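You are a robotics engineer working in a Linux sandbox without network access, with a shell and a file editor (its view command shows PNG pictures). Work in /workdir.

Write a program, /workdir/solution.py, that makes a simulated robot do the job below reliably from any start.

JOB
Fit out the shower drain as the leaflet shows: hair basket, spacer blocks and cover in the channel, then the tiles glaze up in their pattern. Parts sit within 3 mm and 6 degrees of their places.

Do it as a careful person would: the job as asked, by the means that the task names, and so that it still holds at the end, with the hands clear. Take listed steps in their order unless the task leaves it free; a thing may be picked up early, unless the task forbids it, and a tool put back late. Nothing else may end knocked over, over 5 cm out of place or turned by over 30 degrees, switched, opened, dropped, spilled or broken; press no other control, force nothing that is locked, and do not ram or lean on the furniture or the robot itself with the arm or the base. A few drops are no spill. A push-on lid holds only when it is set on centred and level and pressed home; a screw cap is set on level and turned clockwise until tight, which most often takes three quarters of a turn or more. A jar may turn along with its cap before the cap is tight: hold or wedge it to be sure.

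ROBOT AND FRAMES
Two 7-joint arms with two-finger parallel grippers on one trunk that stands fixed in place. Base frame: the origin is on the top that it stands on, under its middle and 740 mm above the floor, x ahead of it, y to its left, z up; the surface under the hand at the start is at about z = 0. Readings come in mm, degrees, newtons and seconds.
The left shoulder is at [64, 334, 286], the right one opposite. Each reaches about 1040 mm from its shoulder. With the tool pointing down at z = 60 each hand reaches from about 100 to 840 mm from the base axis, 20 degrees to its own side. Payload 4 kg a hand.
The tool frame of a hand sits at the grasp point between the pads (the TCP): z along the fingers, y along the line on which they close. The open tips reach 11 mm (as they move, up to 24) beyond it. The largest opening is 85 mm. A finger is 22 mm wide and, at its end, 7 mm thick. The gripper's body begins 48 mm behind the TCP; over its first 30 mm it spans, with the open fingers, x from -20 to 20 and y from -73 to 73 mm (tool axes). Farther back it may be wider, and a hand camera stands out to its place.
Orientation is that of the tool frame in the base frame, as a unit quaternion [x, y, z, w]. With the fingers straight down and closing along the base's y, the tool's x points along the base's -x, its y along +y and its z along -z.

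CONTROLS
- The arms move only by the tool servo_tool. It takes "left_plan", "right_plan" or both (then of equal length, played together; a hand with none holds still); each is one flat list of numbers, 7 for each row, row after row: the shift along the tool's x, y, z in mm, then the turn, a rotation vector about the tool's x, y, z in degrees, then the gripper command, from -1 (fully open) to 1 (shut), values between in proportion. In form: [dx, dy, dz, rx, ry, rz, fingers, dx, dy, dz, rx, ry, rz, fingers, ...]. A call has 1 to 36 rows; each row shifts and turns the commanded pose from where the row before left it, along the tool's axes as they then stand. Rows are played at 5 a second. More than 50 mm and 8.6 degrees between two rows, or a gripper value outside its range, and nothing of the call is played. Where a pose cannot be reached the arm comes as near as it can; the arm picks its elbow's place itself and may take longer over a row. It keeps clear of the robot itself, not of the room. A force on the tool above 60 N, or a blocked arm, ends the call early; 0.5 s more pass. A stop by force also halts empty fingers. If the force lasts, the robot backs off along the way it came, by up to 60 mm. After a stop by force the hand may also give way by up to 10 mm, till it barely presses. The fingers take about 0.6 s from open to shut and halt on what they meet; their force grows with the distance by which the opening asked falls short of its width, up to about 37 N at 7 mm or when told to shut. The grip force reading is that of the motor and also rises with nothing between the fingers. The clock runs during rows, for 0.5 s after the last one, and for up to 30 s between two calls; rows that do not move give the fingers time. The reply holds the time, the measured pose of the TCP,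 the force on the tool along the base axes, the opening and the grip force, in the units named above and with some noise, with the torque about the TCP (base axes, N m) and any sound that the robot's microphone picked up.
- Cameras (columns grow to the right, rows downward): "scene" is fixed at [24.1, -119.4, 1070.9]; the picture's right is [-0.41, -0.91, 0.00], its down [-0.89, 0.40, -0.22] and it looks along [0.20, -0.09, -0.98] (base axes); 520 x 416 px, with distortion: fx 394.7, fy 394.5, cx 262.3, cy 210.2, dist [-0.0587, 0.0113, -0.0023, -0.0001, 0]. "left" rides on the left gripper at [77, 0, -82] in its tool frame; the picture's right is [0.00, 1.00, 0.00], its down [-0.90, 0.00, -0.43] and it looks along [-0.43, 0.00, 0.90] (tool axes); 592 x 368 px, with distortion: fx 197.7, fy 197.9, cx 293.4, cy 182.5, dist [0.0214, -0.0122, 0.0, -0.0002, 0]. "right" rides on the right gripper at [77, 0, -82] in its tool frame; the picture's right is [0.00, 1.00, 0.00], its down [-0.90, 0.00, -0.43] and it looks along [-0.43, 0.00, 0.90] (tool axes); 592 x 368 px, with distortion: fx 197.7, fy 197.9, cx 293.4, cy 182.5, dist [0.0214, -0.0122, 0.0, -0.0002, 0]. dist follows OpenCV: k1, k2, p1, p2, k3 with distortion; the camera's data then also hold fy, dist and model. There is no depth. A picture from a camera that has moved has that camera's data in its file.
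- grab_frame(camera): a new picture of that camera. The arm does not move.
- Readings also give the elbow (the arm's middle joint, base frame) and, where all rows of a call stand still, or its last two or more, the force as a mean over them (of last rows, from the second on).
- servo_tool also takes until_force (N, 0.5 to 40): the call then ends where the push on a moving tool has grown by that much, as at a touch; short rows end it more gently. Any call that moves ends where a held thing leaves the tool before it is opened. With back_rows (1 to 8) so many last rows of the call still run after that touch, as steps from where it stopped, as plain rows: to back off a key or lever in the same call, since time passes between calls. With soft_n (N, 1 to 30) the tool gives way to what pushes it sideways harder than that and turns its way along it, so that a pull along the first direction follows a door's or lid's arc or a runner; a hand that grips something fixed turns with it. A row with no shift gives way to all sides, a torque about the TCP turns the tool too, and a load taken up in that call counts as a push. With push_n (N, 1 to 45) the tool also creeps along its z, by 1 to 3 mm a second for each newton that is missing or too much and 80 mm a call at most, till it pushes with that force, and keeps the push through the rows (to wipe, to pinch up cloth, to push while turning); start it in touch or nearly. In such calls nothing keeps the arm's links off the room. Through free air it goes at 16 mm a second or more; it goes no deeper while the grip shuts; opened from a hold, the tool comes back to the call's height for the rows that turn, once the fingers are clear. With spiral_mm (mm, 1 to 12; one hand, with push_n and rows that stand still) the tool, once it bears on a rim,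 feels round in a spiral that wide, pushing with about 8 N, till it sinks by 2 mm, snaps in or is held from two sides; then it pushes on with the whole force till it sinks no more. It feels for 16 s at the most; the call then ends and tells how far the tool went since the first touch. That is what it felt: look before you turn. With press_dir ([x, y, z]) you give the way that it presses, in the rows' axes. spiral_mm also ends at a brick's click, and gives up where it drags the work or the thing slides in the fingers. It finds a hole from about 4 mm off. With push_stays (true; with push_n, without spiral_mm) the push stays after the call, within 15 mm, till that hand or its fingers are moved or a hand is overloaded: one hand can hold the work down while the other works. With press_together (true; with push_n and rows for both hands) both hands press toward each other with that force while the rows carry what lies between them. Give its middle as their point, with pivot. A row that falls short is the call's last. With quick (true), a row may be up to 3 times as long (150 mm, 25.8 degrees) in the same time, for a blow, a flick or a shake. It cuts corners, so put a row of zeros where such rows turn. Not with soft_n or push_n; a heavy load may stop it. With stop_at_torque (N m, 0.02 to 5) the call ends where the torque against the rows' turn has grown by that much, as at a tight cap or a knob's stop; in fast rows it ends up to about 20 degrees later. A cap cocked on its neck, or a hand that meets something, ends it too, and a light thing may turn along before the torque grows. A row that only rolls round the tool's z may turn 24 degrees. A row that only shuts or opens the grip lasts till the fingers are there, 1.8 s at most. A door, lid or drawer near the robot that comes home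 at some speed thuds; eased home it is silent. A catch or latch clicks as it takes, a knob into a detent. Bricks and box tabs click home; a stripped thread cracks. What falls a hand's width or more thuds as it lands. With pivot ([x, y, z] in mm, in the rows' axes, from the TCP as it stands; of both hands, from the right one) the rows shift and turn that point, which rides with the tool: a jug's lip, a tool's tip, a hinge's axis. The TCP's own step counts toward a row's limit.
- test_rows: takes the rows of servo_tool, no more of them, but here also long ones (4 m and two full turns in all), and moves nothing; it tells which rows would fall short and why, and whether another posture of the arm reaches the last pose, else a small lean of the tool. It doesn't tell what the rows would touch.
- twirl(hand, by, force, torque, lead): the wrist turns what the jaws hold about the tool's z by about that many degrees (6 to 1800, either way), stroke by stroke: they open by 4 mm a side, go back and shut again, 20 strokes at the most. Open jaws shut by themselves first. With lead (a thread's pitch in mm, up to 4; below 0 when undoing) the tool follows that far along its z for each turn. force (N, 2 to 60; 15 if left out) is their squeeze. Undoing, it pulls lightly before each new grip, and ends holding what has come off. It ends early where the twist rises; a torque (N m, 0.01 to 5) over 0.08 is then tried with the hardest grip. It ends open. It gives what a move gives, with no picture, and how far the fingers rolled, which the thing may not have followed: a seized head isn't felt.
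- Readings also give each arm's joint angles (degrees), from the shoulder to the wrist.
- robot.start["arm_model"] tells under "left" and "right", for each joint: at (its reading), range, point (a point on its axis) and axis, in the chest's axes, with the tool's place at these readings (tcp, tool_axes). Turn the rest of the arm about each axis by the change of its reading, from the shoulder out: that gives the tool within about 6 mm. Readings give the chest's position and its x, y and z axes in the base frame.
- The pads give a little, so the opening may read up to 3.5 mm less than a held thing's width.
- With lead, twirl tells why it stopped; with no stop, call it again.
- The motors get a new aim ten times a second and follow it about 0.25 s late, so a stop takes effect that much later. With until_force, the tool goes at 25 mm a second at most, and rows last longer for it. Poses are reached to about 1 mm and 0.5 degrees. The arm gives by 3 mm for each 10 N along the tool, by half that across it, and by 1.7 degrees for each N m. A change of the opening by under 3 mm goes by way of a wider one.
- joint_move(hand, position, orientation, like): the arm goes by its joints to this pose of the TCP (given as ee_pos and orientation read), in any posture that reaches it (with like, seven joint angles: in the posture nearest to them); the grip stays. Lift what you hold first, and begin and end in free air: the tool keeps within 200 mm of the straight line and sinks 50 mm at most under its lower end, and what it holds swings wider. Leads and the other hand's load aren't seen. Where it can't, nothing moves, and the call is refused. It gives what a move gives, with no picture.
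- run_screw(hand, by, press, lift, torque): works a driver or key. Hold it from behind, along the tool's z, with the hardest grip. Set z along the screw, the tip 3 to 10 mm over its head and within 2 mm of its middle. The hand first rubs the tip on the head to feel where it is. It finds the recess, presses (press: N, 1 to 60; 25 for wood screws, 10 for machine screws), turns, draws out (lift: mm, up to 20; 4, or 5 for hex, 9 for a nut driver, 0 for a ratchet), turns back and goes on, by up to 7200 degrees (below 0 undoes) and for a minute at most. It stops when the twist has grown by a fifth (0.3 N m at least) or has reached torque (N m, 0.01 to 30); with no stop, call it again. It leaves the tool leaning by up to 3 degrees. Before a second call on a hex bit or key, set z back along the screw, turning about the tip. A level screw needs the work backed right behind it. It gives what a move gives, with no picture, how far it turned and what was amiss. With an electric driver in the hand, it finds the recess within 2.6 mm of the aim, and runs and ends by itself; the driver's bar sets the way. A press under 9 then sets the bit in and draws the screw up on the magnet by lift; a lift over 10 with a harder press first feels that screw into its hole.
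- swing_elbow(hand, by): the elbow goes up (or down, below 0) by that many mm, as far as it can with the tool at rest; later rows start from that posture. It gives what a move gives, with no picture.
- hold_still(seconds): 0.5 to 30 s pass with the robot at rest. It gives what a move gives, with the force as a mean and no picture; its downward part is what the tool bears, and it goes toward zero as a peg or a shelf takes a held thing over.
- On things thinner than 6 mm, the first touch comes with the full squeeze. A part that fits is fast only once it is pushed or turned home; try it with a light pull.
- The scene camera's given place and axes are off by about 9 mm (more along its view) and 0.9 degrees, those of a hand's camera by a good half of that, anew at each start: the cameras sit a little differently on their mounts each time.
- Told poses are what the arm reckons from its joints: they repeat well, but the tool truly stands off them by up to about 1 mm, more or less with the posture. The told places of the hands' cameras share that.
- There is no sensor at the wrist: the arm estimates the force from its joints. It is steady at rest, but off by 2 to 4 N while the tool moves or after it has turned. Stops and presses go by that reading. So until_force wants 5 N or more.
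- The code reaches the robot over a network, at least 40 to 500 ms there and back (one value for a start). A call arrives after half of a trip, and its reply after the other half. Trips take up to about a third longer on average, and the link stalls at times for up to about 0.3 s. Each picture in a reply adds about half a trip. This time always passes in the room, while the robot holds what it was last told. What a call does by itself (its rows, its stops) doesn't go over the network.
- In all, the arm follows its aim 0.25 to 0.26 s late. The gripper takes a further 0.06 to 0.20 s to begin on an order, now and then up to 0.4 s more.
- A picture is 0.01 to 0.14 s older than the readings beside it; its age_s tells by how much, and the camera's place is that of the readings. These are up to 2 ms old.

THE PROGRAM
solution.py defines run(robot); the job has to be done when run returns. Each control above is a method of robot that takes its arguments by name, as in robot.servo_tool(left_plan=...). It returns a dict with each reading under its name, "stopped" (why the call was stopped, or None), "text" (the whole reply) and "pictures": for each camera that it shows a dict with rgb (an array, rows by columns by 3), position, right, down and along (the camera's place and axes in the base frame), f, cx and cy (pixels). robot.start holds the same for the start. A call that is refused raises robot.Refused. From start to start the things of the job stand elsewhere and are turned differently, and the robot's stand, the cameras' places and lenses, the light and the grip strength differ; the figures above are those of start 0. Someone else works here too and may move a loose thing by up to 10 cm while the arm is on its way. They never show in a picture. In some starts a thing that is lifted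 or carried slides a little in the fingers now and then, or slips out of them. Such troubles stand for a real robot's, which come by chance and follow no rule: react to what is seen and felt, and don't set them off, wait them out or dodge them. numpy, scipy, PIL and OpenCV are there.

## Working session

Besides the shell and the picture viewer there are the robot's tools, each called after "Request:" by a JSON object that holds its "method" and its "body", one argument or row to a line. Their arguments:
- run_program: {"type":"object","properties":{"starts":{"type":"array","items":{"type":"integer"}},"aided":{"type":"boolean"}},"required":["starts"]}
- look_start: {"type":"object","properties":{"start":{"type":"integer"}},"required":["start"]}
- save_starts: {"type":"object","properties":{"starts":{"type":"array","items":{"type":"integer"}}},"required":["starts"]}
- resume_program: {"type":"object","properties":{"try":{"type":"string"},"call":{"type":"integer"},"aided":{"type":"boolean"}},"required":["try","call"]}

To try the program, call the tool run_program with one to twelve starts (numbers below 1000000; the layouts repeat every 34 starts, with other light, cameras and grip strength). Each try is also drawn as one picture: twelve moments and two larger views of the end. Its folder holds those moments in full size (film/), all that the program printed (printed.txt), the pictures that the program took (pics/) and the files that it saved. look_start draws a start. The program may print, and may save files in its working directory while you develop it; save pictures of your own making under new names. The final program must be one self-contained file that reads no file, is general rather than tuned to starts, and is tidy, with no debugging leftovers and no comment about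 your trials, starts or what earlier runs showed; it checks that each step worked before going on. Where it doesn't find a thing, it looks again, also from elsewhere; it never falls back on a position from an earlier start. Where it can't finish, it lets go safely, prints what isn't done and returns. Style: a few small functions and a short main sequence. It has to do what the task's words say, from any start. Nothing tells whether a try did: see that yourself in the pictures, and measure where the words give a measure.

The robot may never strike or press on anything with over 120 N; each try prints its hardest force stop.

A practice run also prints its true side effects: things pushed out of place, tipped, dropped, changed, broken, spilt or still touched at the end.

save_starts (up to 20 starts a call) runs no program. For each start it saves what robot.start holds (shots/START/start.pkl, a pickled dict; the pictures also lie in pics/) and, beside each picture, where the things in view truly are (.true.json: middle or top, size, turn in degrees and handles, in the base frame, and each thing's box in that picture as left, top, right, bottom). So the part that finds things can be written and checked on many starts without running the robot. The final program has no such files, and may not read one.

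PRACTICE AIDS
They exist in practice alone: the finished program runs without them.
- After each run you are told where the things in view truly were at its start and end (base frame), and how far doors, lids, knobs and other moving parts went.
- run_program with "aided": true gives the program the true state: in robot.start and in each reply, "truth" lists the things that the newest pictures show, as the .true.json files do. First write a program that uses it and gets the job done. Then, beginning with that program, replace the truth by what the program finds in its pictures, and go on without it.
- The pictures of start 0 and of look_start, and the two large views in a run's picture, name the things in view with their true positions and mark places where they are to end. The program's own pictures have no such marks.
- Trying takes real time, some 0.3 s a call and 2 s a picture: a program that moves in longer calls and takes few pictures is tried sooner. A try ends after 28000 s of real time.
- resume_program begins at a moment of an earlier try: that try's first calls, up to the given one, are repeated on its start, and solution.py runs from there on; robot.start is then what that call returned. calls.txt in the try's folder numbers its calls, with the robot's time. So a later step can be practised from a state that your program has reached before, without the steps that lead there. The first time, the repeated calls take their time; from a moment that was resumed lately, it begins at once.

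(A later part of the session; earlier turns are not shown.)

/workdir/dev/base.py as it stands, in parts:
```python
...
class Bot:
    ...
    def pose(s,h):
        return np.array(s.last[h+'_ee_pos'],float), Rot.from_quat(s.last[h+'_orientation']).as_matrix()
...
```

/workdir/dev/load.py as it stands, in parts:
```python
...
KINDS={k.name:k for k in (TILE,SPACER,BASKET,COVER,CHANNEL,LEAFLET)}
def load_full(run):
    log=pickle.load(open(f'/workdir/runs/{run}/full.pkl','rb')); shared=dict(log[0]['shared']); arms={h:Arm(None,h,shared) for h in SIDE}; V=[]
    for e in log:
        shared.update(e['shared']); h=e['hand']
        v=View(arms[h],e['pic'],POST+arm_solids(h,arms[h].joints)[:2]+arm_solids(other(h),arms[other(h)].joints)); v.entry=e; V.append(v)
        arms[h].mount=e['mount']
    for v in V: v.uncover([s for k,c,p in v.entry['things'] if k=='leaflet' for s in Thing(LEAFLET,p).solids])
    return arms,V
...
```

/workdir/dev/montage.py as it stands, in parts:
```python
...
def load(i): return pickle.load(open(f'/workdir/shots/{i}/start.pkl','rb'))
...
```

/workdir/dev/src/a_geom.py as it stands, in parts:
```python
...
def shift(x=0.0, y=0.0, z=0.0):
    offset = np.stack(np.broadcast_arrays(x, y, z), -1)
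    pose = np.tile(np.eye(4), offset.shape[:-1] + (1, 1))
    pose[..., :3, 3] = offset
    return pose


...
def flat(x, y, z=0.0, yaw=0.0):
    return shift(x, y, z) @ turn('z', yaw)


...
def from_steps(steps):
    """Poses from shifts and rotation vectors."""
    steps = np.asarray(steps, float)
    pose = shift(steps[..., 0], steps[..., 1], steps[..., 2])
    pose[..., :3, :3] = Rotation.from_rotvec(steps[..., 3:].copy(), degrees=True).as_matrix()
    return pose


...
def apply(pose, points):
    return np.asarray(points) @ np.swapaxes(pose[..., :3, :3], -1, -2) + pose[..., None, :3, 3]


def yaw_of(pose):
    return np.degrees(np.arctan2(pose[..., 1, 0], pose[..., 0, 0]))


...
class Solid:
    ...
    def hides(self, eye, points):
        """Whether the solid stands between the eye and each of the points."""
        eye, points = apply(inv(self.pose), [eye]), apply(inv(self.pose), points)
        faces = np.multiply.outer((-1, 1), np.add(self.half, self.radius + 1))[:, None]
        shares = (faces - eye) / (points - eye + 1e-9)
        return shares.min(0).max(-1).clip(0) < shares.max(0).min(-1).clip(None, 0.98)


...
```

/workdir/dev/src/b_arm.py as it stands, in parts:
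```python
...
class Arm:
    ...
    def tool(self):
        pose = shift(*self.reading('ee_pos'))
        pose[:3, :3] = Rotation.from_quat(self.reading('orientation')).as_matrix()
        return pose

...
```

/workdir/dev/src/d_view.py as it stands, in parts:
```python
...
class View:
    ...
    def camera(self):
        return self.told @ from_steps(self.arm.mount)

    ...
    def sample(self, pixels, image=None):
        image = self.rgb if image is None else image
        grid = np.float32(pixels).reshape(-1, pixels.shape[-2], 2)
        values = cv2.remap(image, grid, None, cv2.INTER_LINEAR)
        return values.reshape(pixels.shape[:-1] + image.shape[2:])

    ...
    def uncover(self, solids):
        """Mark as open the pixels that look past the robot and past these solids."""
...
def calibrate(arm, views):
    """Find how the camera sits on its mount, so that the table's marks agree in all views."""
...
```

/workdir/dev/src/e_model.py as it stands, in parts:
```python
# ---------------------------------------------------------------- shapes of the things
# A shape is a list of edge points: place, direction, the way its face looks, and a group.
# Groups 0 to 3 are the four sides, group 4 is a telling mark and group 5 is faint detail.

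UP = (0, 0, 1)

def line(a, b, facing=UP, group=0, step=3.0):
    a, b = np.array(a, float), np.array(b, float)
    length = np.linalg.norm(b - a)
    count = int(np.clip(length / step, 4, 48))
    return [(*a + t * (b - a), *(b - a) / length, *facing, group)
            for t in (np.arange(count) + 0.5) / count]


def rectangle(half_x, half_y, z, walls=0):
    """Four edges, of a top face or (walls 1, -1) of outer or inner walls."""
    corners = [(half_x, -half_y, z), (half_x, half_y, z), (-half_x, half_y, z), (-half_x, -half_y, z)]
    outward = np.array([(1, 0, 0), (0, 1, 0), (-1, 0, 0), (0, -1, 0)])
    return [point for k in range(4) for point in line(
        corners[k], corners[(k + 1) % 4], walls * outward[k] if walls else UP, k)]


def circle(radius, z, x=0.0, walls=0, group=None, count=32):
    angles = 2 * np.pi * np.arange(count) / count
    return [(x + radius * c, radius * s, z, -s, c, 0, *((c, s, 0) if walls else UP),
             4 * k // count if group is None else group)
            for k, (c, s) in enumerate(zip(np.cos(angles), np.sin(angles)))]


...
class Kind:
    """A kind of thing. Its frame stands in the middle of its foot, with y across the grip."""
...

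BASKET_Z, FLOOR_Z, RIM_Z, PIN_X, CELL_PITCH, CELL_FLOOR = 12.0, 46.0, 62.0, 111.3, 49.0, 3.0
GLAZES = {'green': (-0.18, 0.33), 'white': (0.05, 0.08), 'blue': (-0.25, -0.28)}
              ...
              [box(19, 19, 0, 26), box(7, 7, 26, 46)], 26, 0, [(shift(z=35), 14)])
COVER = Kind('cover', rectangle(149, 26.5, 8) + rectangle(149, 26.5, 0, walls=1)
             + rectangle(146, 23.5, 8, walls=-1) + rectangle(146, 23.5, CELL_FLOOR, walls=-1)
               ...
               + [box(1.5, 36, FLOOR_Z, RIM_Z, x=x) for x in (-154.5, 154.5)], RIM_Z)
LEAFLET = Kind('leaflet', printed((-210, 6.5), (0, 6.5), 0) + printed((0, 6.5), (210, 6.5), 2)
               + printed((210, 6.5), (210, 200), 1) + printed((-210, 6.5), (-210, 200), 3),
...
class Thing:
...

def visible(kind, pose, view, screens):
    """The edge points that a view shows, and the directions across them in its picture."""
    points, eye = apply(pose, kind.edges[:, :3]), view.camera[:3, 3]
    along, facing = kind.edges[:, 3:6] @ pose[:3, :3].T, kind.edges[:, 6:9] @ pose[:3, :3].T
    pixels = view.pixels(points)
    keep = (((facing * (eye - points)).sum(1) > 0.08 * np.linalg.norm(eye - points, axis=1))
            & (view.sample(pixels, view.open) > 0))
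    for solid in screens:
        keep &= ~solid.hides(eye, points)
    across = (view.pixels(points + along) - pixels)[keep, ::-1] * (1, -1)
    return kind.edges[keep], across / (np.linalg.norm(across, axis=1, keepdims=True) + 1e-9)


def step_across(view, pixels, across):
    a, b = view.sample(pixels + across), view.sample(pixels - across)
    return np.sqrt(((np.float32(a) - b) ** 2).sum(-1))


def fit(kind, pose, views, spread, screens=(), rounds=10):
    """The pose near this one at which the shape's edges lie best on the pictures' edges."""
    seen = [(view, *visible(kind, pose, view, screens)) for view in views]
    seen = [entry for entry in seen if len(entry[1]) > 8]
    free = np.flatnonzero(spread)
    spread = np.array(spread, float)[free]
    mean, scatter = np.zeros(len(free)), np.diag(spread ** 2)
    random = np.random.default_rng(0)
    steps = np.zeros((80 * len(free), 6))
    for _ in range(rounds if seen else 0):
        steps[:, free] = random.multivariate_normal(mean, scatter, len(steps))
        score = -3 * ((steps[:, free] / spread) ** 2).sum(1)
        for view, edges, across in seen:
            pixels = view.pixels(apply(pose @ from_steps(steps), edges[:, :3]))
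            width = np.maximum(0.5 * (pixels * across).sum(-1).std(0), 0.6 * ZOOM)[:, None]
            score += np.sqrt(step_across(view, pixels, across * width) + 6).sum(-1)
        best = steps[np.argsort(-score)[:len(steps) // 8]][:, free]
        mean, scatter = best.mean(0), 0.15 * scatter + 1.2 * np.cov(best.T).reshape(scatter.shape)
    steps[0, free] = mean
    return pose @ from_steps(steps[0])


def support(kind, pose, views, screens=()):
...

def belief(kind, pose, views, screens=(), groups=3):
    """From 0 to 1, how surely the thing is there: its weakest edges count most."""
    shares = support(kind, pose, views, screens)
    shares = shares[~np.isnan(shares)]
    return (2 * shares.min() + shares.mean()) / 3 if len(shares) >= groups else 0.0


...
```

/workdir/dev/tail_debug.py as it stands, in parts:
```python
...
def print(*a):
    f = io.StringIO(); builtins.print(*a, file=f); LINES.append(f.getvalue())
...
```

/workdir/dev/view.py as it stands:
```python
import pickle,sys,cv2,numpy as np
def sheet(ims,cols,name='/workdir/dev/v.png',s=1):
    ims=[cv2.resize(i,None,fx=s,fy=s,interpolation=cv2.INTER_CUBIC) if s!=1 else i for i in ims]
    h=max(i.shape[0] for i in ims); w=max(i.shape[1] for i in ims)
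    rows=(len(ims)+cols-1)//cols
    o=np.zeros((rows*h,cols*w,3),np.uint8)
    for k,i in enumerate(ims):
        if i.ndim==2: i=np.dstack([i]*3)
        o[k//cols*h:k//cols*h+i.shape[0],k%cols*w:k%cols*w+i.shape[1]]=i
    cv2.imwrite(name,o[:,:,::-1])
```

View /workdir/dev/v.png

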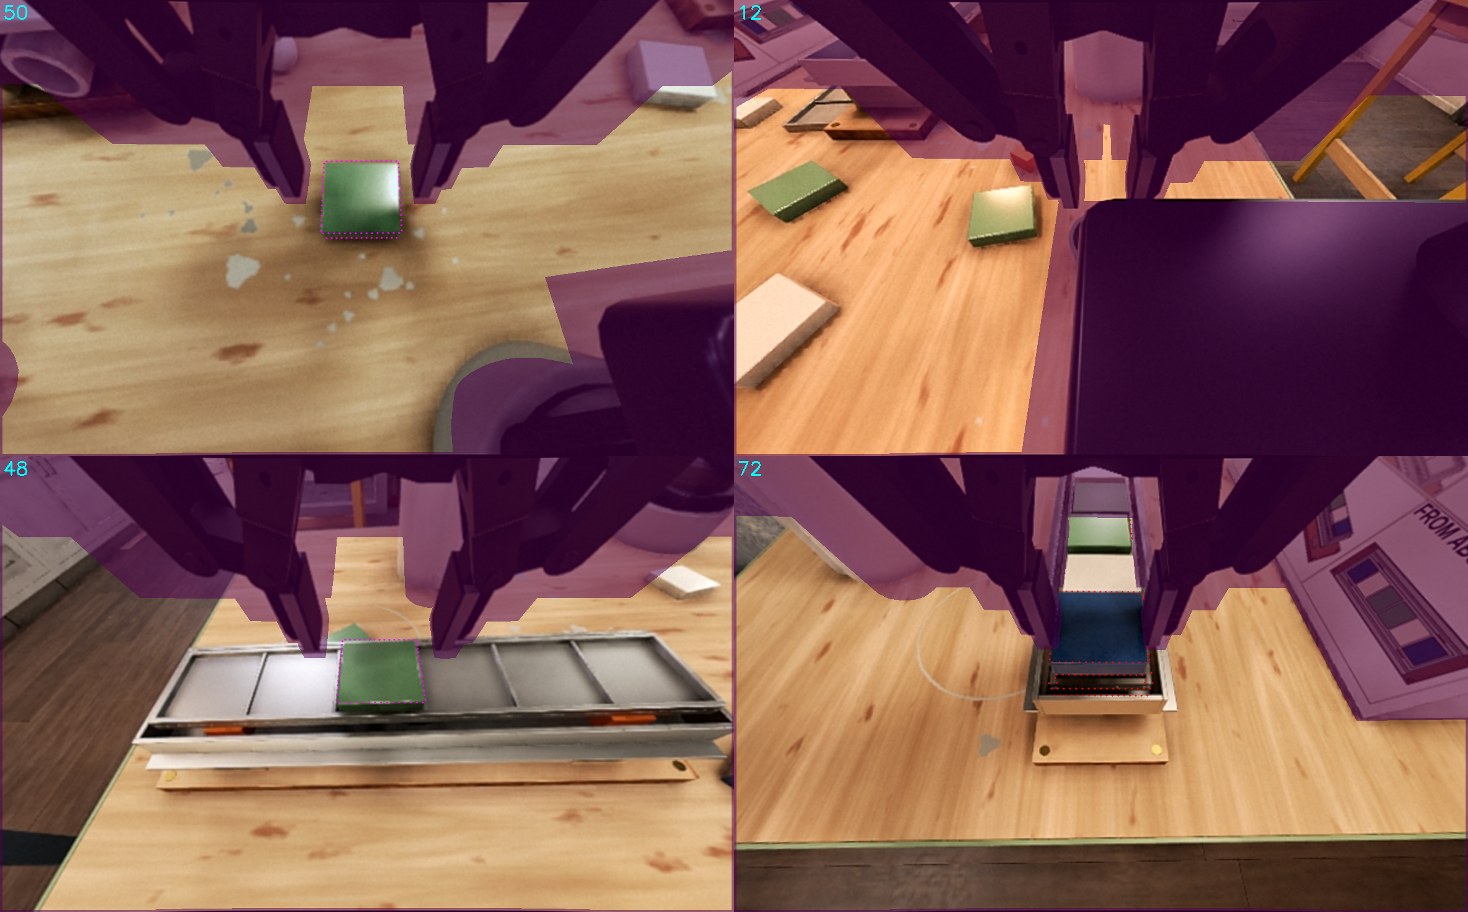

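```bash
cd /workdir && python3 - <<'E'
p='dev/src/e_model.py'; s=open(p).read()
s=s.replace('''# A shape is a list of edge points: place, direction, the way its face looks, and a group.
# Groups 0 to 3 are the four sides, group 4 is a telling mark and group 5 is faint detail.
''','''# A shape is a list of edge points: place, direction, the way its face looks, group and shade.
# Groups 0 to 3 are the four sides, group 4 is a telling mark and group 5 is faint detail.
# Inner faces of steel look dark: shade is 1 if such a face is over the edge, -1 if under it.
''')
s=s.replace('''def line(a, b, facing=UP, group=0, step=3.0):
    a, b = np.array(a, float), np.array(b, float)
    length = np.linalg.norm(b - a)
    count = int(np.clip(length / step, 4, 48))
    return [(*a + t * (b - a), *(b - a) / length, *facing, group)
''','''def line(a, b, facing=UP, group=0, shade=0):
    a, b = np.array(a, float), np.array(b, float)
    length = np.linalg.norm(b - a)
    count = int(min(length / 2, 60))
    return [(*a + t * (b - a), *(b - a) / length, *facing, group, shade)
''')
s=s.replace("def rectangle(half_x, half_y, z, walls=0):","def rectangle(half_x, half_y, z, walls=0, shade=0):")
s=s.replace("walls * outward[k] if walls else UP, k)]","walls * outward[k] if walls else UP, k, shade)]")
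s=s.replace("4 * k // count if group is None else group)","4 * k // count if group is None else group, 0)")
s=s.replace("12.0, 46.0, 62.0, 111.3, 49.0, 3.0","12.0, 46.0, 62.0, 111.3, 49.0, 4.0")
a=s.index("COVER = Kind("); b=s.index("LEAFLET = Kind(")
s=s[:a]+'''RIBS = [point for x in CELL_PITCH * np.arange(-2, 3) for side in (1, -1)
        for z, shade in ((CELL_FLOOR, 1), (7, -1))
        for point in line((x + side, -20, z), (x + side, 20, z), (side, 0, 0), 5, shade)]
COVER = Kind('cover', rectangle(149, 26.5, 8.5) + rectangle(149, 26.5, 0, walls=1) + RIBS
             + rectangle(146, 23.5, 8.5, -1, -1) + rectangle(146, 23.5, CELL_FLOOR, -1, 1),
             [box(149, 26.5, 0, 8.5)], 8.5, 180, [(shift(z=3.3), 53)], (CELL_PITCH / 2, 0, CELL_FLOOR))
CHANNEL = Kind('channel', rectangle(156, 36, RIM_Z) + rectangle(153, 33, RIM_Z, -1, -1)
               + rectangle(153, 33, FLOOR_Z, -1) + circle(22.3, FLOOR_Z, group=4, count=48)
               + line((-157, 45, FLOOR_Z), (157, 45, FLOOR_Z), (0, 1, 0.6), 1)
               + line((-157, -45, FLOOR_Z), (157, -45, FLOOR_Z), (0, -1, 0.6), 3),
               [box(180, 47, 0, 10), box(157, 45, 0, FLOOR_Z)]
               + [box(156, 1.5, FLOOR_Z, RIM_Z, y=y) for y in (-34.5, 34.5)]
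               + [box(1.5, 36, FLOOR_Z, RIM_Z, x=x) for x in (-154.5, 154.5)], RIM_Z)
'''+s[b:]
a=s.index("def visible("); b=s.index("def belief(")
s=s[:a]+'''def visible(kind, pose, view, screens):
    """The edge points that a view shows, and the directions across them, from dark to light."""
    points, eye = apply(pose, kind.edges[:, :3]), view.camera[:3, 3]
    along, facing = kind.edges[:, 3:6] @ pose[:3, :3].T, kind.edges[:, 6:9] @ pose[:3, :3].T
    pixels = view.pixels(points)
    keep = (((facing * (eye - points)).sum(1) > 0.08 * np.linalg.norm(eye - points, axis=1))
            & (view.sample(pixels, view.open) > 0))
    for solid in screens:
        keep &= ~solid.hides(eye, points)
    across = (view.pixels(points + along) - pixels)[:, ::-1] * (1, -1)
    darkward = view.pixels(points + kind.edges[:, 10:] * pose[:3, 2]) - pixels
    across[(across * darkward).sum(1) > 0] *= -1
    across /= np.linalg.norm(across, axis=1, keepdims=True) + 1e-9
    return kind.edges[keep], across[keep]


def step_across(view, pixels, across, shaded=False):
    """The change of colour over edge points; over shaded ones only a rise counts."""
    rise = np.float32(view.sample(pixels + across)) - view.sample(pixels - across)
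    rise = np.where(np.reshape(shaded, (-1, 1)), rise.clip(0), rise)
    return np.sqrt((rise * rise).sum(-1))


def fit(kind, pose, views, spread, screens=(), rounds=12):
    """The pose near this one at which the shape's edges lie best on the pictures' edges."""
    seen = [(view, *visible(kind, pose, view, screens)) for view in views]
    seen = [entry for entry in seen if len(entry[1]) > 8]
    free = np.flatnonzero(spread)
    spread = np.array(spread, float)[free]
    mean, scatter = np.zeros(len(free)), np.diag(spread ** 2)
    random = np.random.default_rng(0)
    steps = np.zeros((60 * len(free), 6))
    for _ in range(rounds if seen else 0):
        steps[:, free] = random.multivariate_normal(mean, scatter, len(steps))
        score = -3 * ((steps[:, free] / spread) ** 2).sum(1)
        for view, edges, across in seen:
            pixels = view.pixels(apply(pose @ from_steps(steps), edges[:, :3]))
            width = np.maximum(0.5 * (pixels * across).sum(-1).std(0), 0.6 * ZOOM)[:, None]
            score += np.sqrt(step_across(view, pixels, across * width, edges[:, 10]) + 6).sum(-1)
        best = steps[np.argsort(-score)[:len(steps) // 8]][:, free]
        mean, scatter = best.mean(0), 0.15 * scatter + 1.2 * np.cov(best.T).reshape(scatter.shape)
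    steps[0, free] = mean
    return pose @ from_steps(steps[0])


def support(kind, pose, views, screens=()):
    """Share of each group of the shape's edges that the pictures bear out; nan where unseen."""
    hits, counts = np.zeros(6), np.zeros(6)
    for view in views:
        edges, across = visible(kind, pose, view, screens)
        if len(edges):
            pixels = view.pixels(apply(pose, edges[:, :3]))
            over = step_across(view, pixels, ZOOM * across, edges[:, 10])
            lengthwise = step_across(view, pixels, ZOOM * across[:, ::-1] * (1, -1))
            group = edges[:, 9].astype(int)
            hits += np.bincount(group, over > 14 + 2 * lengthwise, 6)
            counts += np.bincount(group, minlength=6)
    return np.where(counts > 3, (hits + 4) / (counts + 6), np.nan)[:5]


'''+s[b:]
open(p,'w').write(s)
E
cat > dev/t16.py <<'E'
exec(open('/workdir/dev/load.py').read())
import os
run=sys.argv[1]; arms,V=load_full(run)
for h in SIDE:
    a=arms[h]; m0=a.mount.copy()
    low=[v for v in V if v.arm is a and v.tool[2,3]<200 and len(v.entry['fits'])==1 and v.entry['fits'][0][1][2,3]<5]
    hov=[v for v in low if v.tool[2,3]>90]
    print(h,len(low),len(hov),'survey',m0)
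    for name,vs in (('hover',hov),('low',low),('odd',low[:len(low)//2]),('even',low[len(low)//2:])):
        a.mount=m0.copy(); t=time.time(); n=calibrate(a,vs); print('  ',name,n,a.mount,'tcp shift',(apply(inv(vs[0].tool)@vs[0].told@from_steps(a.mount)@inv(from_steps(m0))@inv(vs[0].told)@vs[0].tool,[[0,0,24.]])[0]-[0,0,24]),'%.1fs'%(time.time()-t))
        if name=='low': keep=a.mount.copy()
    a.mount=keep
pickle.dump({h:arms[h].mount for h in SIDE},open(f'/workdir/runs/{run}/mount.pkl','wb'))
E
for s in 8 19; do python3 dev/t16.py 009_start$s; done
```

```text
left 11 5 survey [-0.39 -0.98 -1.07  0.34  0.26  0.11]
   hover 354 [-0.5  -1.42 -1.38  0.37  0.19  0.08] tcp shift [ 0.59 -0.25 -0.05] 1.7s
   low 1557 [-0.67 -1.99 -1.35  0.26  0.19  0.12] tcp shift [ 0.87 -0.42  0.07] 3.4s
   odd 697 [-1.96 -1.8  -1.2   0.27  0.32 -0.08] tcp shift [ 0.66 -1.35  0.13] 1.2s
   even 334 [-0.64 -2.88 -0.95  0.15  0.16  0.22] tcp shift [ 1.3  -0.5   0.66] 1.3s
right 10 5 survey [ 3.02  3.01 -2.16 -0.22 -0.41  0.62]
   hover 217 [ 1.95  2.6  -0.92 -0.16 -0.43  0.63] tcp shift [-0.06 -1.1   1.37] 1.3s
   low 846 [ 2.25  2.41 -0.89 -0.2  -0.43  0.57] tcp shift [ 0.03 -0.79  1.42] 2.8s
   odd 94 [ 1.53  2.08 -1.09 -0.2  -0.42  0.7 ] tcp shift [ 0.42 -1.54  1.39] 1.2s
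   even 449 [ 3.13  2.21 -0.81 -0.28 -0.49  0.73] tcp shift [ 0.03 -0.12  1.47] 1.3s
left 9 4 survey [-5.17  1.67  1.7  -0.56 -0.24 -0.18]
   hover 126 [-5.86  1.05  1.64 -0.69 -0.17 -0.32] tcp shift [ 0.37 -0.47  0.04] 0.8s
   low 537 [-5.85  1.26  1.65 -0.65 -0.17 -0.28] tcp shift [ 0.26 -0.49  0.02] 1.9s
   odd 89 [-5.47  0.43  1.87 -0.69 -0.21 -0.27] tcp shift [ 0.83 -0.18  0.52] 0.7s
   even 148 [-6.52  1.57  1.83 -0.6  -0.07 -0.41] tcp shift [-0.   -0.9   0.11] 0.8s
right 16 8 survey [-1.85 -2.89  2.17 -0.03  0.17 -0.2 ]
   hover 1963 [-2.16 -2.61  0.87  0.01  0.16 -0.14] tcp shift [ 0.38 -0.37 -1.23] 2.0s
   low 5403 [-2.16 -2.63  1.19 -0.01  0.17 -0.16] tcp shift [ 0.23 -0.35 -0.95] 4.6s
   odd 685 [-1.43 -2.16  1.67  0.04  0.18 -0.2 ] tcp shift [-0.31  0.42 -0.67] 1.6s
   even 2307 [-1.4  -2.68  1.32 -0.02  0.14 -0.11] tcp shift [ 0.19  0.33 -0.84] 1.9s
```

```bash
cd /workdir && for s in 17 32; do python3 dev/t16.py 009_start$s | grep -E 'survey|low'; done; cat > dev/t17.py <<'E'
exec(open('/workdir/dev/load.py').read())
run=sys.argv[1]; arms,V=load_full(run); m=pickle.load(open(f'/workdir/runs/{run}/mount.pkl','rb'))
for h in SIDE: arms[h].mount=m[h]
x,y,yaw=map(float,sys.argv[2:5]); lo,hi=map(int,sys.argv[5:7]); name=sys.argv[7] if len(sys.argv)>7 else 'cover'; K=KINDS[name]; z=60 if K is COVER else 0
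for k in range(lo,hi):
    v=V[k]; v.uncover([])
    for n,before,after,ok,a,others in v.entry['fits']:
        if n==name and abs(before[2,3]-z)<5:
            sc=[s for k_,p in others for s in Thing(KINDS[k_],p).solids]; out=[]
            for d in ((0,0),(1.5,2),(-1.5,-2)):
                p=fit(K,flat(x+d[0],y+d[1],z,yaw),[v],K.spread(1.5),sc); out.append('%6.1f %6.1f %5.1f'%(p[0,3]-x,p[1,3]-y,yaw_of(p)-yaw))
            p=fit(K,flat(x,y,z,yaw),[v],K.spread(1.5,1.5),sc)
            print(k,v.arm.hand[0],'tool y %4.0f z %3.0f yaw %4.0f'%(v.tool[1,3]-y,v.tool[2,3],yaw_of(v.tool)),' | '.join(out),'| free z %5.1f'%(p[2,3]-z),support(K,p,[v],sc))
E
python3 dev/t17.py 009_start8 292 -381 -89.5 53 94;  python3 dev/t17.py 009_start19 295 -383 -90 43 77
```

```text
left 6 3 survey [ 7.78 -1.06  6.52 -0.09  0.17  0.35]
   low 532 [ 7.3  -1.22  6.03 -0.07  0.11  0.44] tcp shift [ 0.42 -0.64 -0.34] 1.1s
right 15 8 survey [ 1.47  4.54  5.46 -0.82 -0.39 -0.22]
   low 4007 [-0.25  4.52  5.67 -0.81 -0.25 -0.27] tcp shift [-0.07 -1.41  0.2 ] 4.2s
left 5 2 survey [ 0.29 -0.91  0.89  0.27 -0.29  0.55]
   low 875 [-0.7  -0.88  1.17  0.36 -0.3   0.7 ] tcp shift [ 0.03 -1.08  0.37] 0.9s
right 8 4 survey [ 3.98  1.44  2.89 -0.37  0.21  0.04]
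   low 546 [ 0.79  0.49  3.2  -0.53  0.41 -0.35] tcp shift [ 0.42 -2.6   0.48] 1.5s
53 r tool y    0 z 111 yaw  -89    0.3   -0.8  -0.1 |    0.3   -0.8  -0.1 |    0.3   -0.6  -0.1 | free z  -0.4 [ nan 0.75 0.91 0.64  nan]
56 r tool y  -26 z 128 yaw  -90    0.5   -1.0   0.0 |    0.6   -0.9  -0.0 |    0.5   -0.9   0.0 | free z   0.1 [ nan 0.85  nan 0.59  nan]
57 r tool y  -26 z 110 yaw  -90    0.6   -0.7   0.0 |    0.6   -0.7  -0.0 |    0.5   -0.8   0.0 | free z  -0.1 [ nan 0.84  nan 0.72  nan]
58 r tool y  -26 z 103 yaw  -90    0.5   -0.6  -0.0 |    0.6   -0.6  -0.0 |    0.5   -0.7   0.0 | free z   0.0 [ nan 0.83  nan 0.68  nan]
59 r tool y  -23 z 120 yaw  -90    0.7   -0.9   0.0 |    0.7   -0.9   0.0 |    0.7   -0.9   0.0 | free z  -0.4 [ nan 0.83  nan 0.64  nan]
62 l tool y   28 z 130 yaw  -90   -0.8    0.2  -0.0 |   -0.7    0.2  -0.1 |   -0.9    0.2  -0.0 | free z  -0.2 [ nan 0.78  nan 0.7   nan]
63 l tool y   28 z 114 yaw  -90   -0.9    0.1   0.0 |   -0.7    0.1  -0.1 |   -0.9    0.1   0.0 | free z  -0.1 [ nan 0.79  nan 0.69  nan]
64 l tool y   28 z 120 yaw  -90   -0.8    0.4  -0.0 |   -0.8    0.4  -0.0 |   -0.8    0.3  -0.0 | free z  -0.1 [ nan 0.81  nan 0.66  nan]
72 r tool y  -72 z 128 yaw  -90    0.6   -0.3   0.0 |    1.0   -0.3  -0.2 |    0.6   -4.7   0.1 | free z   0.4 [0.62 0.93  nan 0.67  nan]
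73 r tool y  -73 z 110 yaw  -90    0.4   -0.8   0.1 |    0.8   -0.8  -0.1 |    0.4   -0.8   0.1 | free z   0.6 [0.5  0.94  nan 0.71  nan]
74 r tool y  -74 z 117 yaw  -89    0.5   -0.4   0.1 |    0.5   -0.3   0.1 |    0.4   -0.4   0.1 | free z  -0.1 [0.81 0.95  nan 0.82  nan]
77 l tool y   73 z 126 yaw  -90   -0.7    0.0  -0.2 |   -0.4   -3.5   0.0 |   -0.7    0.0  -0.2 | free z   0.8 [ nan 0.89 0.85 0.82  nan]
78 l tool y   73 z 109 yaw  -90   -1.0   -0.6  -0.2 |   -0.7   -0.5  -0.1 |   -1.1   -0.6  -0.2 | free z   0.5 [ nan 0.85 0.82 0.87  nan]
79 l tool y   72 z 119 yaw  -90   -1.1   -0.1  -0.1 |   -0.8   -0.1  -0.0 |   -1.2   -0.2  -0.2 | free z   0.7 [ nan 0.78 0.71 0.72  nan]
82 r tool y -122 z 128 yaw  -90    0.3    1.8   0.0 |    0.4    1.8  -0.0 |    0.1   -1.0   0.1 | free z   0.7 [0.9  0.92  nan 0.64  nan]
83 r tool y -121 z 112 yaw  -89    0.0    2.2   0.1 |    0.7    2.2  -0.1 |   -0.2   -0.9   0.1 | free z  -0.0 [0.88 0.83  nan 0.64  nan]
84 r tool y -122 z 118 yaw  -89   -1.7    2.4  -0.4 |    0.1    2.4   0.1 |   -1.7   -0.7  -0.3 | free z   0.3 [0.88 0.6   nan 0.58  nan]
87 r tool y -121 z 127 yaw  -90    0.3    2.0   0.1 |    0.4    2.0   0.0 |   -0.2   -0.8   0.2 | free z   0.2 [0.91 0.92  nan 0.64  nan]
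88 r tool y -116 z 110 yaw  -91   -0.0   -0.6   0.2 |    0.0   -0.6   0.1 |   -0.4   -0.6   0.3 | free z   0.4 [0.83 0.89  nan 0.58  nan]
89 r tool y -120 z 103 yaw  -91    0.6    2.1   0.2 |    0.8    2.0   0.1 |    0.3   -0.8   0.2 | free z   0.4 [0.91 0.71  nan  nan  nan]
90 r tool y -114 z 103 yaw  -90    0.6   -0.7   0.4 |    0.9   -0.7   0.3 |    0.4   -0.7   0.4 | free z   0.2 [0.86 0.88  nan 0.67  nan]
91 r tool y -120 z 104 yaw  -89    2.8    2.1   0.6 |    1.5    2.0   0.0 |   -1.9   -5.4  -0.3 | free z   0.1 [ nan 0.44  nan  nan  nan]
92 r tool y -111 z 104 yaw  -89    1.1   -0.7   0.3 |    1.3   -0.7   0.2 |    0.7   -0.7   0.4 | free z   0.6 [0.84 0.8   nan 0.7   nan]
93 r tool y -115 z 104 yaw  -89    0.8   -0.6   0.3 |    0.8   -0.6   0.3 |    0.6   -0.6   0.4 | free z   0.5 [0.9 0.8 nan nan nan]
43 r tool y   -1 z 112 yaw  -90   -0.6    0.0  -0.0 |   -0.6    0.0  -0.0 |   -0.6    0.0  -0.0 | free z   0.2 [ nan 0.77 0.92 0.68  nan]
46 r tool y  -24 z 127 yaw  -90   -0.5   -0.1   0.0 |   -0.6   -0.1   0.1 |   -0.6   -0.2   0.0 | free z   0.0 [0.93 0.79  nan 0.66  nan]
47 r tool y  -24 z 108 yaw  -90   -0.4   -0.1  -0.0 |   -0.4   -0.1  -0.0 |   -0.3   -0.1  -0.1 | free z   0.2 [ nan 0.96  nan 0.72  nan]
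48 r tool y  -26 z 120 yaw  -89   -0.5    0.0  -0.0 |   -0.5    0.2  -0.0 |   -0.5   -0.2  -0.0 | free z  -0.1 [0.9  0.8   nan 0.72  nan]
55 r tool y   22 z 128 yaw  -90   -0.5    0.2   0.0 |   -0.5    0.4   0.0 |   -0.5    0.4  -0.0 | free z  -0.3 [ nan 0.86 0.92 0.81  nan]
56 r tool y   21 z 110 yaw  -90   -0.6    0.2  -0.0 |   -0.6    0.2  -0.0 |   -0.6    0.2  -0.0 | free z  -0.1 [ nan 0.79 0.92 0.66  nan]
57 r tool y   21 z 118 yaw  -90   -0.6    0.4  -0.0 |   -0.6    0.4  -0.0 |   -0.6    0.4   0.0 | free z  -0.0 [ nan 0.81 0.94 0.65  nan]
60 r tool y  -74 z 129 yaw  -90   -0.3    0.4  -0.0 |   -0.3    0.4  -0.0 |   -0.4   -0.8  -0.0 | free z  -0.5 [0.78 0.91 0.86 0.71  nan]
61 r tool y  -75 z 111 yaw  -90   -0.4    0.2  -0.1 |   -0.4    0.2  -0.1 |   -0.4    0.1  -0.1 | free z  -0.1 [0.76 0.88  nan 0.74  nan]
62 r tool y  -77 z 121 yaw  -90   -0.4    1.9  -0.0 |   -0.3    1.9  -0.0 |   -0.4    0.5  -0.0 | free z  -0.4 [0.53 0.91 0.93 0.72  nan]
65 l tool y   74 z 127 yaw  -90    0.0   -0.6  -0.2 |    0.3    0.5  -0.0 |    0.1   -1.1  -0.0 | free z   0.5 [ nan 0.78 0.86 0.81  nan]
66 l tool y   73 z 108 yaw  -90    0.1    0.2   0.1 |    0.3    0.3  -0.0 |    0.0    0.2  -0.0 | free z   0.7 [ nan 0.83 0.74 0.76  nan]
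67 l tool y   72 z 118 yaw  -90    0.2    0.4  -0.0 |    0.3    0.4  -0.0 |    0.1    0.5  -0.0 | free z   0.5 [ nan 0.74 0.82 0.63  nan]
70 r tool y -124 z 127 yaw  -90   -1.0    0.1   0.1 |   -0.5    2.9  -0.0 |   -0.6   -5.2   0.0 | free z  -0.7 [0.95 0.8   nan 0.82  nan]
71 r tool y -126 z 110 yaw  -90   -0.7   -2.6   0.1 |    3.9   -2.6   0.3 |   -0.7   -0.7   0.0 | free z  -0.0 [0.38 0.5   nan 0.42  nan]
72 r tool y -127 z 104 yaw  -91    0.5   -2.5  -0.3 |    3.6   -6.2   0.4 |   -0.4   -6.6  -0.0 | free z  -0.9 [0.22 0.56  nan  nan  nan]
73 r tool y -127 z 104 yaw  -90    0.2    0.7  -0.4 |    3.1    0.9   0.3 |   -0.8   -6.3   0.0 | free z  -1.8 [0.93  nan  nan  nan  nan]
74 r tool y -127 z 104 yaw  -90   -0.1   -1.8   0.0 |    4.3   -1.8   0.2 |   -0.6   -6.3   0.0 | free z  -2.1 [0.44 0.27  nan 0.36  nan]
75 r tool y -130 z 104 yaw  -90   -0.7   -2.0   0.2 |    4.1   -2.3   0.3 |   -0.7   -6.6   0.2 | free z  -0.2 [0.78  nan  nan  nan  nan]
76 r tool y -131 z 104 yaw  -90   -0.2   -2.1   0.2 |    3.7   -2.1   0.4 |   -1.4   -3.2   0.3 | free z   0.5 [0.69 0.69  nan  nan  nan]
```

```bash
cd /workdir && python3 - <<'E'
p='dev/src/e_model.py'; s=open(p).read()
s=s.replace("""             + rectangle(146, 23.5, 8.5, -1, -1) + rectangle(146, 23.5, CELL_FLOOR, -1, 1),
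""","""             + rectangle(146, 23.5, 8.5, walls=-1, shade=-1) + rectangle(146, 23.5, 8.5, walls=1)
             + rectangle(146, 23.5, CELL_FLOOR, walls=-1, shade=1),
""")
s=s.replace("""rectangle(156, 36, RIM_Z) + rectangle(153, 33, RIM_Z, -1, -1)
               + rectangle(153, 33, FLOOR_Z, -1) + circle""","""rectangle(156, 36, RIM_Z) + rectangle(153, 33, RIM_Z, walls=1)
               + rectangle(153, 33, RIM_Z, walls=-1, shade=-1)
               + rectangle(153, 33, FLOOR_Z, walls=-1) + circle""")
open(p,'w').write(s)
E
sed -i 's/((0,0),(1.5,2),(-1.5,-2))/((0,0),(.7,.8),(-.7,-.8))/; s/K.spread(1.5),sc/K.spread(SP),sc/; s/^x,y,yaw/SP=.6\nx,y,yaw/' dev/t17.py
python3 dev/t17.py 009_start8 292.5 -381.7 -89.5 82 90;  python3 dev/t17.py 009_start19 294.5 -382.9 -90 60 77; echo; python3 dev/t17.py 009_start8 295 -383 -90 32 54 channel;  python3 dev/t17.py 009_start17 295 -383 -90 20 53 channel
```

```text
82 r tool y -122 z 128 yaw  -90   -0.1   -0.3   0.0 |   -0.0   -0.3   0.0 |   -0.2   -0.3   0.1 | free z   0.6 [0.83 0.89  nan 0.62  nan]
83 r tool y -120 z 112 yaw  -89   -0.1   -0.1  -0.0 |    0.2   -0.1  -0.2 |   -0.4   -0.1   0.1 | free z  -0.1 [0.93 0.77  nan 0.67  nan]
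84 r tool y -121 z 118 yaw  -89   -0.3    0.0  -0.0 |   -0.3    0.0  -0.0 |   -0.3   -0.0  -0.0 | free z   0.2 [0.86 0.92  nan 0.71  nan]
87 r tool y -120 z 127 yaw  -90   -0.1   -0.1   0.0 |   -0.0   -0.1   0.0 |   -0.2   -0.1   0.1 | free z   0.1 [0.85 0.89  nan 0.69  nan]
88 r tool y -115 z 110 yaw  -91   -0.2    0.1   0.0 |   -0.0    0.1  -0.0 |   -0.5    0.1   0.1 | free z   0.6 [0.8  0.89  nan 0.58  nan]
89 r tool y -119 z 103 yaw  -91    0.1   -0.1   0.1 |    0.3   -0.0   0.0 |    0.0   -0.1   0.1 | free z   0.4 [0.91 0.71  nan  nan  nan]
60 r tool y  -74 z 129 yaw  -90    0.2    0.3  -0.0 |    0.2    0.3  -0.0 |    0.1    0.3  -0.0 | free z  -0.5 [0.58 0.91 0.88 0.71  nan]
61 r tool y  -75 z 111 yaw  -90    0.1    0.0  -0.0 |    0.1    0.0  -0.0 |    0.1    0.0  -0.0 | free z  -0.1 [0.59 0.88  nan 0.74  nan]
62 r tool y  -77 z 121 yaw  -90    0.1    0.3  -0.0 |    0.1    1.8  -0.0 |    0.1    0.3  -0.0 | free z  -0.4 [0.38 0.93 0.93 0.71  nan]
65 l tool y   74 z 127 yaw  -90    0.7   -0.3  -0.0 |    0.8    0.0   0.0 |    0.7   -1.2  -0.0 | free z   0.4 [ nan 0.73 0.86 0.78  nan]
66 l tool y   73 z 108 yaw  -90    0.5    0.1  -0.0 |    0.6    0.2   0.1 |    0.5    0.0  -0.0 | free z   0.7 [ nan 0.8  0.74 0.76  nan]
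67 l tool y   72 z 118 yaw  -90    0.7    0.3  -0.0 |    0.7    0.3  -0.0 |    0.7    0.3  -0.0 | free z   0.5 [ nan 0.74 0.83 0.63  nan]
70 r tool y -124 z 127 yaw  -90    0.0    0.1  -0.0 |   -0.3    0.0   0.1 |   -0.2    0.0   0.0 | free z   0.3 [0.93 0.67  nan 0.72  nan]
71 r tool y -126 z 110 yaw  -90   -0.0   -0.4  -0.0 |    0.2   -0.3  -0.1 |   -0.2   -0.5   0.0 | free z  -1.0 [0.53 0.62  nan 0.71  nan]
72 r tool y -127 z 104 yaw  -91    0.6   -0.0  -0.1 |    0.7   -0.0  -0.1 |   -0.2   -0.2   0.1 | free z  -3.6 [0.78 0.56  nan 0.36  nan]
73 r tool y -127 z 104 yaw  -90    0.2    0.6  -0.2 |   -0.0    0.6  -0.1 |   -0.3   -2.2   0.0 | free z  -0.3 [0.88  nan  nan  nan  nan]
74 r tool y -127 z 104 yaw  -90    0.1    0.9   0.0 |    0.3    0.9  -0.0 |   -0.2   -0.5   0.2 | free z  -2.6 [0.65 0.64  nan 0.53  nan]
75 r tool y -130 z 104 yaw  -90    0.0   -2.1   0.1 |    0.6    1.2   0.0 |   -0.1   -2.0   0.1 | free z  -0.2 [0.78  nan  nan  nan  nan]
76 r tool y -131 z 104 yaw  -90    0.5    1.3   0.1 |    0.2    1.4   0.1 |   -0.5   -1.9   0.1 | free z   0.3 [0.69 0.47  nan  nan  nan]

34 l tool y    0 z 160 yaw  -60   -0.5    0.4  -0.0 |   -0.5    0.4  -0.0 |   -0.6    0.4  -0.0 | free z   0.7 [0.83 0.6   nan 0.62 0.84]
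35 l tool y    2 z 119 yaw  -60   -0.9    0.4  -0.0 |   -0.9    0.4  -0.0 |   -1.0    0.4   0.0 | free z   1.2 [0.88 0.56  nan 0.57 0.88]
36 l tool y    2 z  97 yaw  -60   -1.0    0.4   0.0 |   -0.9    0.4   0.0 |   -1.0    0.4   0.0 | free z   1.0 [0.87 0.67  nan 0.52 0.7 ]
39 r tool y -110 z 128 yaw    0    0.3   -0.5  -0.1 |    0.3   -0.5  -0.1 |    0.3   -0.6  -0.1 | free z  -0.5 [0.71 0.72 0.8  0.72 0.72]
40 r tool y -111 z  97 yaw    0   -0.1   -0.8  -0.2 |   -0.0   -0.8  -0.2 |   -0.1   -0.8  -0.2 | free z   0.7 [0.79 0.74  nan 0.64 0.55]
41 r tool y -112 z  91 yaw   -0   -0.1   -0.9  -0.1 |   -0.1   -0.9  -0.1 |   -0.1   -0.9  -0.1 | free z   0.8 [0.75 0.72  nan 0.63 0.47]
42 r tool y -111 z 101 yaw    0    0.2   -0.8  -0.2 |    0.2   -0.8  -0.2 |    0.2   -0.8  -0.2 | free z   0.6 [0.79 0.79  nan 0.71 0.62]
45 l tool y  110 z 127 yaw   -0   -0.8    0.6  -0.1 |   -0.8    0.6  -0.1 |   -0.8    0.6  -0.1 | free z   0.3 [0.88 0.81 0.64 0.77 0.77]
46 l tool y  111 z  95 yaw    0   -0.7    1.0   0.1 |   -0.7    1.0   0.1 |   -0.7    1.0   0.1 | free z   0.0 [ nan 0.82 0.67 0.73 0.77]
47 l tool y  113 z  98 yaw    0   -0.8    0.6   0.1 |   -0.8    0.6   0.1 |   -0.7    0.5   0.1 | free z   0.0 [ nan 0.78 0.6  0.66 0.81]
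50 r tool y   -1 z 125 yaw  -90    0.0    0.0   0.0 |    0.7    0.8   0.0 |   -0.7   -0.8   0.0 | free z   0.0 [nan nan nan nan nan]
51 r tool y    2 z  98 yaw  -90   -2.0   -0.2  -0.1 |    0.9    0.7  -0.0 |   -2.1   -0.7  -0.1 | free z  -2.8 [ nan 0.75  nan 0.31  nan]
52 r tool y    2 z  94 yaw  -90    0.7    0.1   0.0 |    0.7    1.4   0.0 |    0.6   -0.5   0.1 | free z  -3.4 [ nan 0.81  nan 0.28  nan]
53 r tool y    2 z 111 yaw  -89    0.5   -0.7  -0.0 |    0.5   -0.1  -0.0 |    0.4   -1.1  -0.0 | free z   0.7 [ nan 0.75 0.53 0.57  nan]
21 r tool y   -0 z 158 yaw  -60   -0.7    0.8  -0.0 |   -0.7    0.8  -0.0 |   -0.7    0.7  -0.0 | free z  -0.1 [0.64 0.85  nan 0.55 0.79]
22 r tool y   -1 z 118 yaw  -60   -0.5    1.3  -0.1 |   -0.5    1.4  -0.1 |   -0.5    1.3  -0.1 | free z   0.1 [ nan 0.84  nan 0.61 0.88]
23 r tool y   -2 z  95 yaw  -60   -0.7    1.4  -0.1 |   -0.7    1.4  -0.1 |   -0.7    1.4  -0.1 | free z   0.1 [ nan 0.94  nan 0.72 0.71]
26 r tool y -111 z 130 yaw   -0   -1.6   -0.1  -0.0 |   -1.6   -0.1  -0.0 |   -1.6   -0.1  -0.0 | free z   0.6 [0.76 0.73 0.5  0.7  0.65]
27 r tool y -112 z  99 yaw   -0   -2.0   -0.4   0.1 |   -2.0   -0.4   0.1 |   -2.0   -0.4   0.1 | free z   1.1 [0.74 0.78  nan 0.62 0.49]
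28 r tool y -112 z  91 yaw    0   -2.0   -0.3   0.0 |   -1.9   -0.3   0.0 |   -1.9   -0.3   0.0 | free z   0.0 [0.71 0.76  nan 0.57 0.67]
29 r tool y -113 z 102 yaw   -0   -1.4   -0.2   0.1 |   -1.4   -0.2   0.1 |   -1.4   -0.2   0.1 | free z   0.6 [0.76 0.78  nan 0.72 0.47]
32 l tool y  109 z 127 yaw    0   -0.9   -0.7  -0.2 |   -0.9   -0.6  -0.2 |   -0.9   -0.7  -0.2 | free z   0.2 [0.8  0.84 0.69 0.81 0.72]
33 l tool y  112 z  94 yaw    0   -0.8   -0.7  -0.2 |   -0.8   -0.6  -0.2 |   -0.8   -0.7  -0.2 | free z  -0.2 [ nan 0.82 0.55 0.85 0.69]
34 l tool y  112 z  99 yaw    0   -1.1   -1.0  -0.2 |   -1.1   -0.9  -0.2 |   -1.1   -1.0  -0.2 | free z   0.3 [ nan 0.77 0.61 0.8  0.75]
40 r tool y   -4 z 126 yaw  -90    0.0    0.0   0.0 |    0.7    0.8   0.0 |   -0.7   -0.8   0.0 | free z   0.0 [nan nan nan nan nan]
41 r tool y   -3 z  97 yaw  -90   -0.1    0.0   0.1 |    0.2    0.8  -0.1 |   -0.1    0.1   0.1 | free z  -3.5 [ nan  nan  nan 0.25  nan]
42 r tool y   -3 z  94 yaw  -90    0.0   -0.8  -0.1 |    0.0    1.1  -0.1 |    0.0   -1.2  -0.1 | free z  -3.3 [ nan 0.85  nan 0.37  nan]
43 r tool y   -4 z 110 yaw  -90   -0.1   -0.2  -0.0 |   -0.1   -0.1  -0.0 |   -0.1   -0.2  -0.0 | free z   0.5 [ nan 0.8  0.69 0.74  nan]
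46 l tool y   -1 z 124 yaw  -90   -0.7   -0.2  -0.1 |   -0.5    0.8  -0.2 |   -0.9   -0.6  -0.1 | free z   0.2 [ nan  nan  nan 0.64  nan]
47 l tool y    1 z 100 yaw  -90   -0.1    1.1   0.0 |    0.1    1.3  -0.0 |   -0.1   -1.1  -0.4 | free z   1.2 [ nan 0.78  nan 0.75  nan]
48 l tool y   -1 z 111 yaw  -90    0.1   -0.5  -0.3 |    0.0    0.3  -0.3 |   -0.3   -0.9  -0.3 | free z   1.3 [ nan 0.78  nan 0.83  nan]
51 l tool y   -1 z 126 yaw  -90   -0.9   -0.2  -0.2 |   -0.1    1.0  -0.0 |   -0.9   -0.8  -0.1 | free z  -0.3 [nan nan nan 0.5 nan]
52 l tool y   -1 z 102 yaw  -90   -0.3    0.6  -0.2 |   -0.3    1.4  -0.2 |   -0.3   -1.6  -0.2 | free z   1.1 [ nan 0.78  nan 0.78  nan]
```

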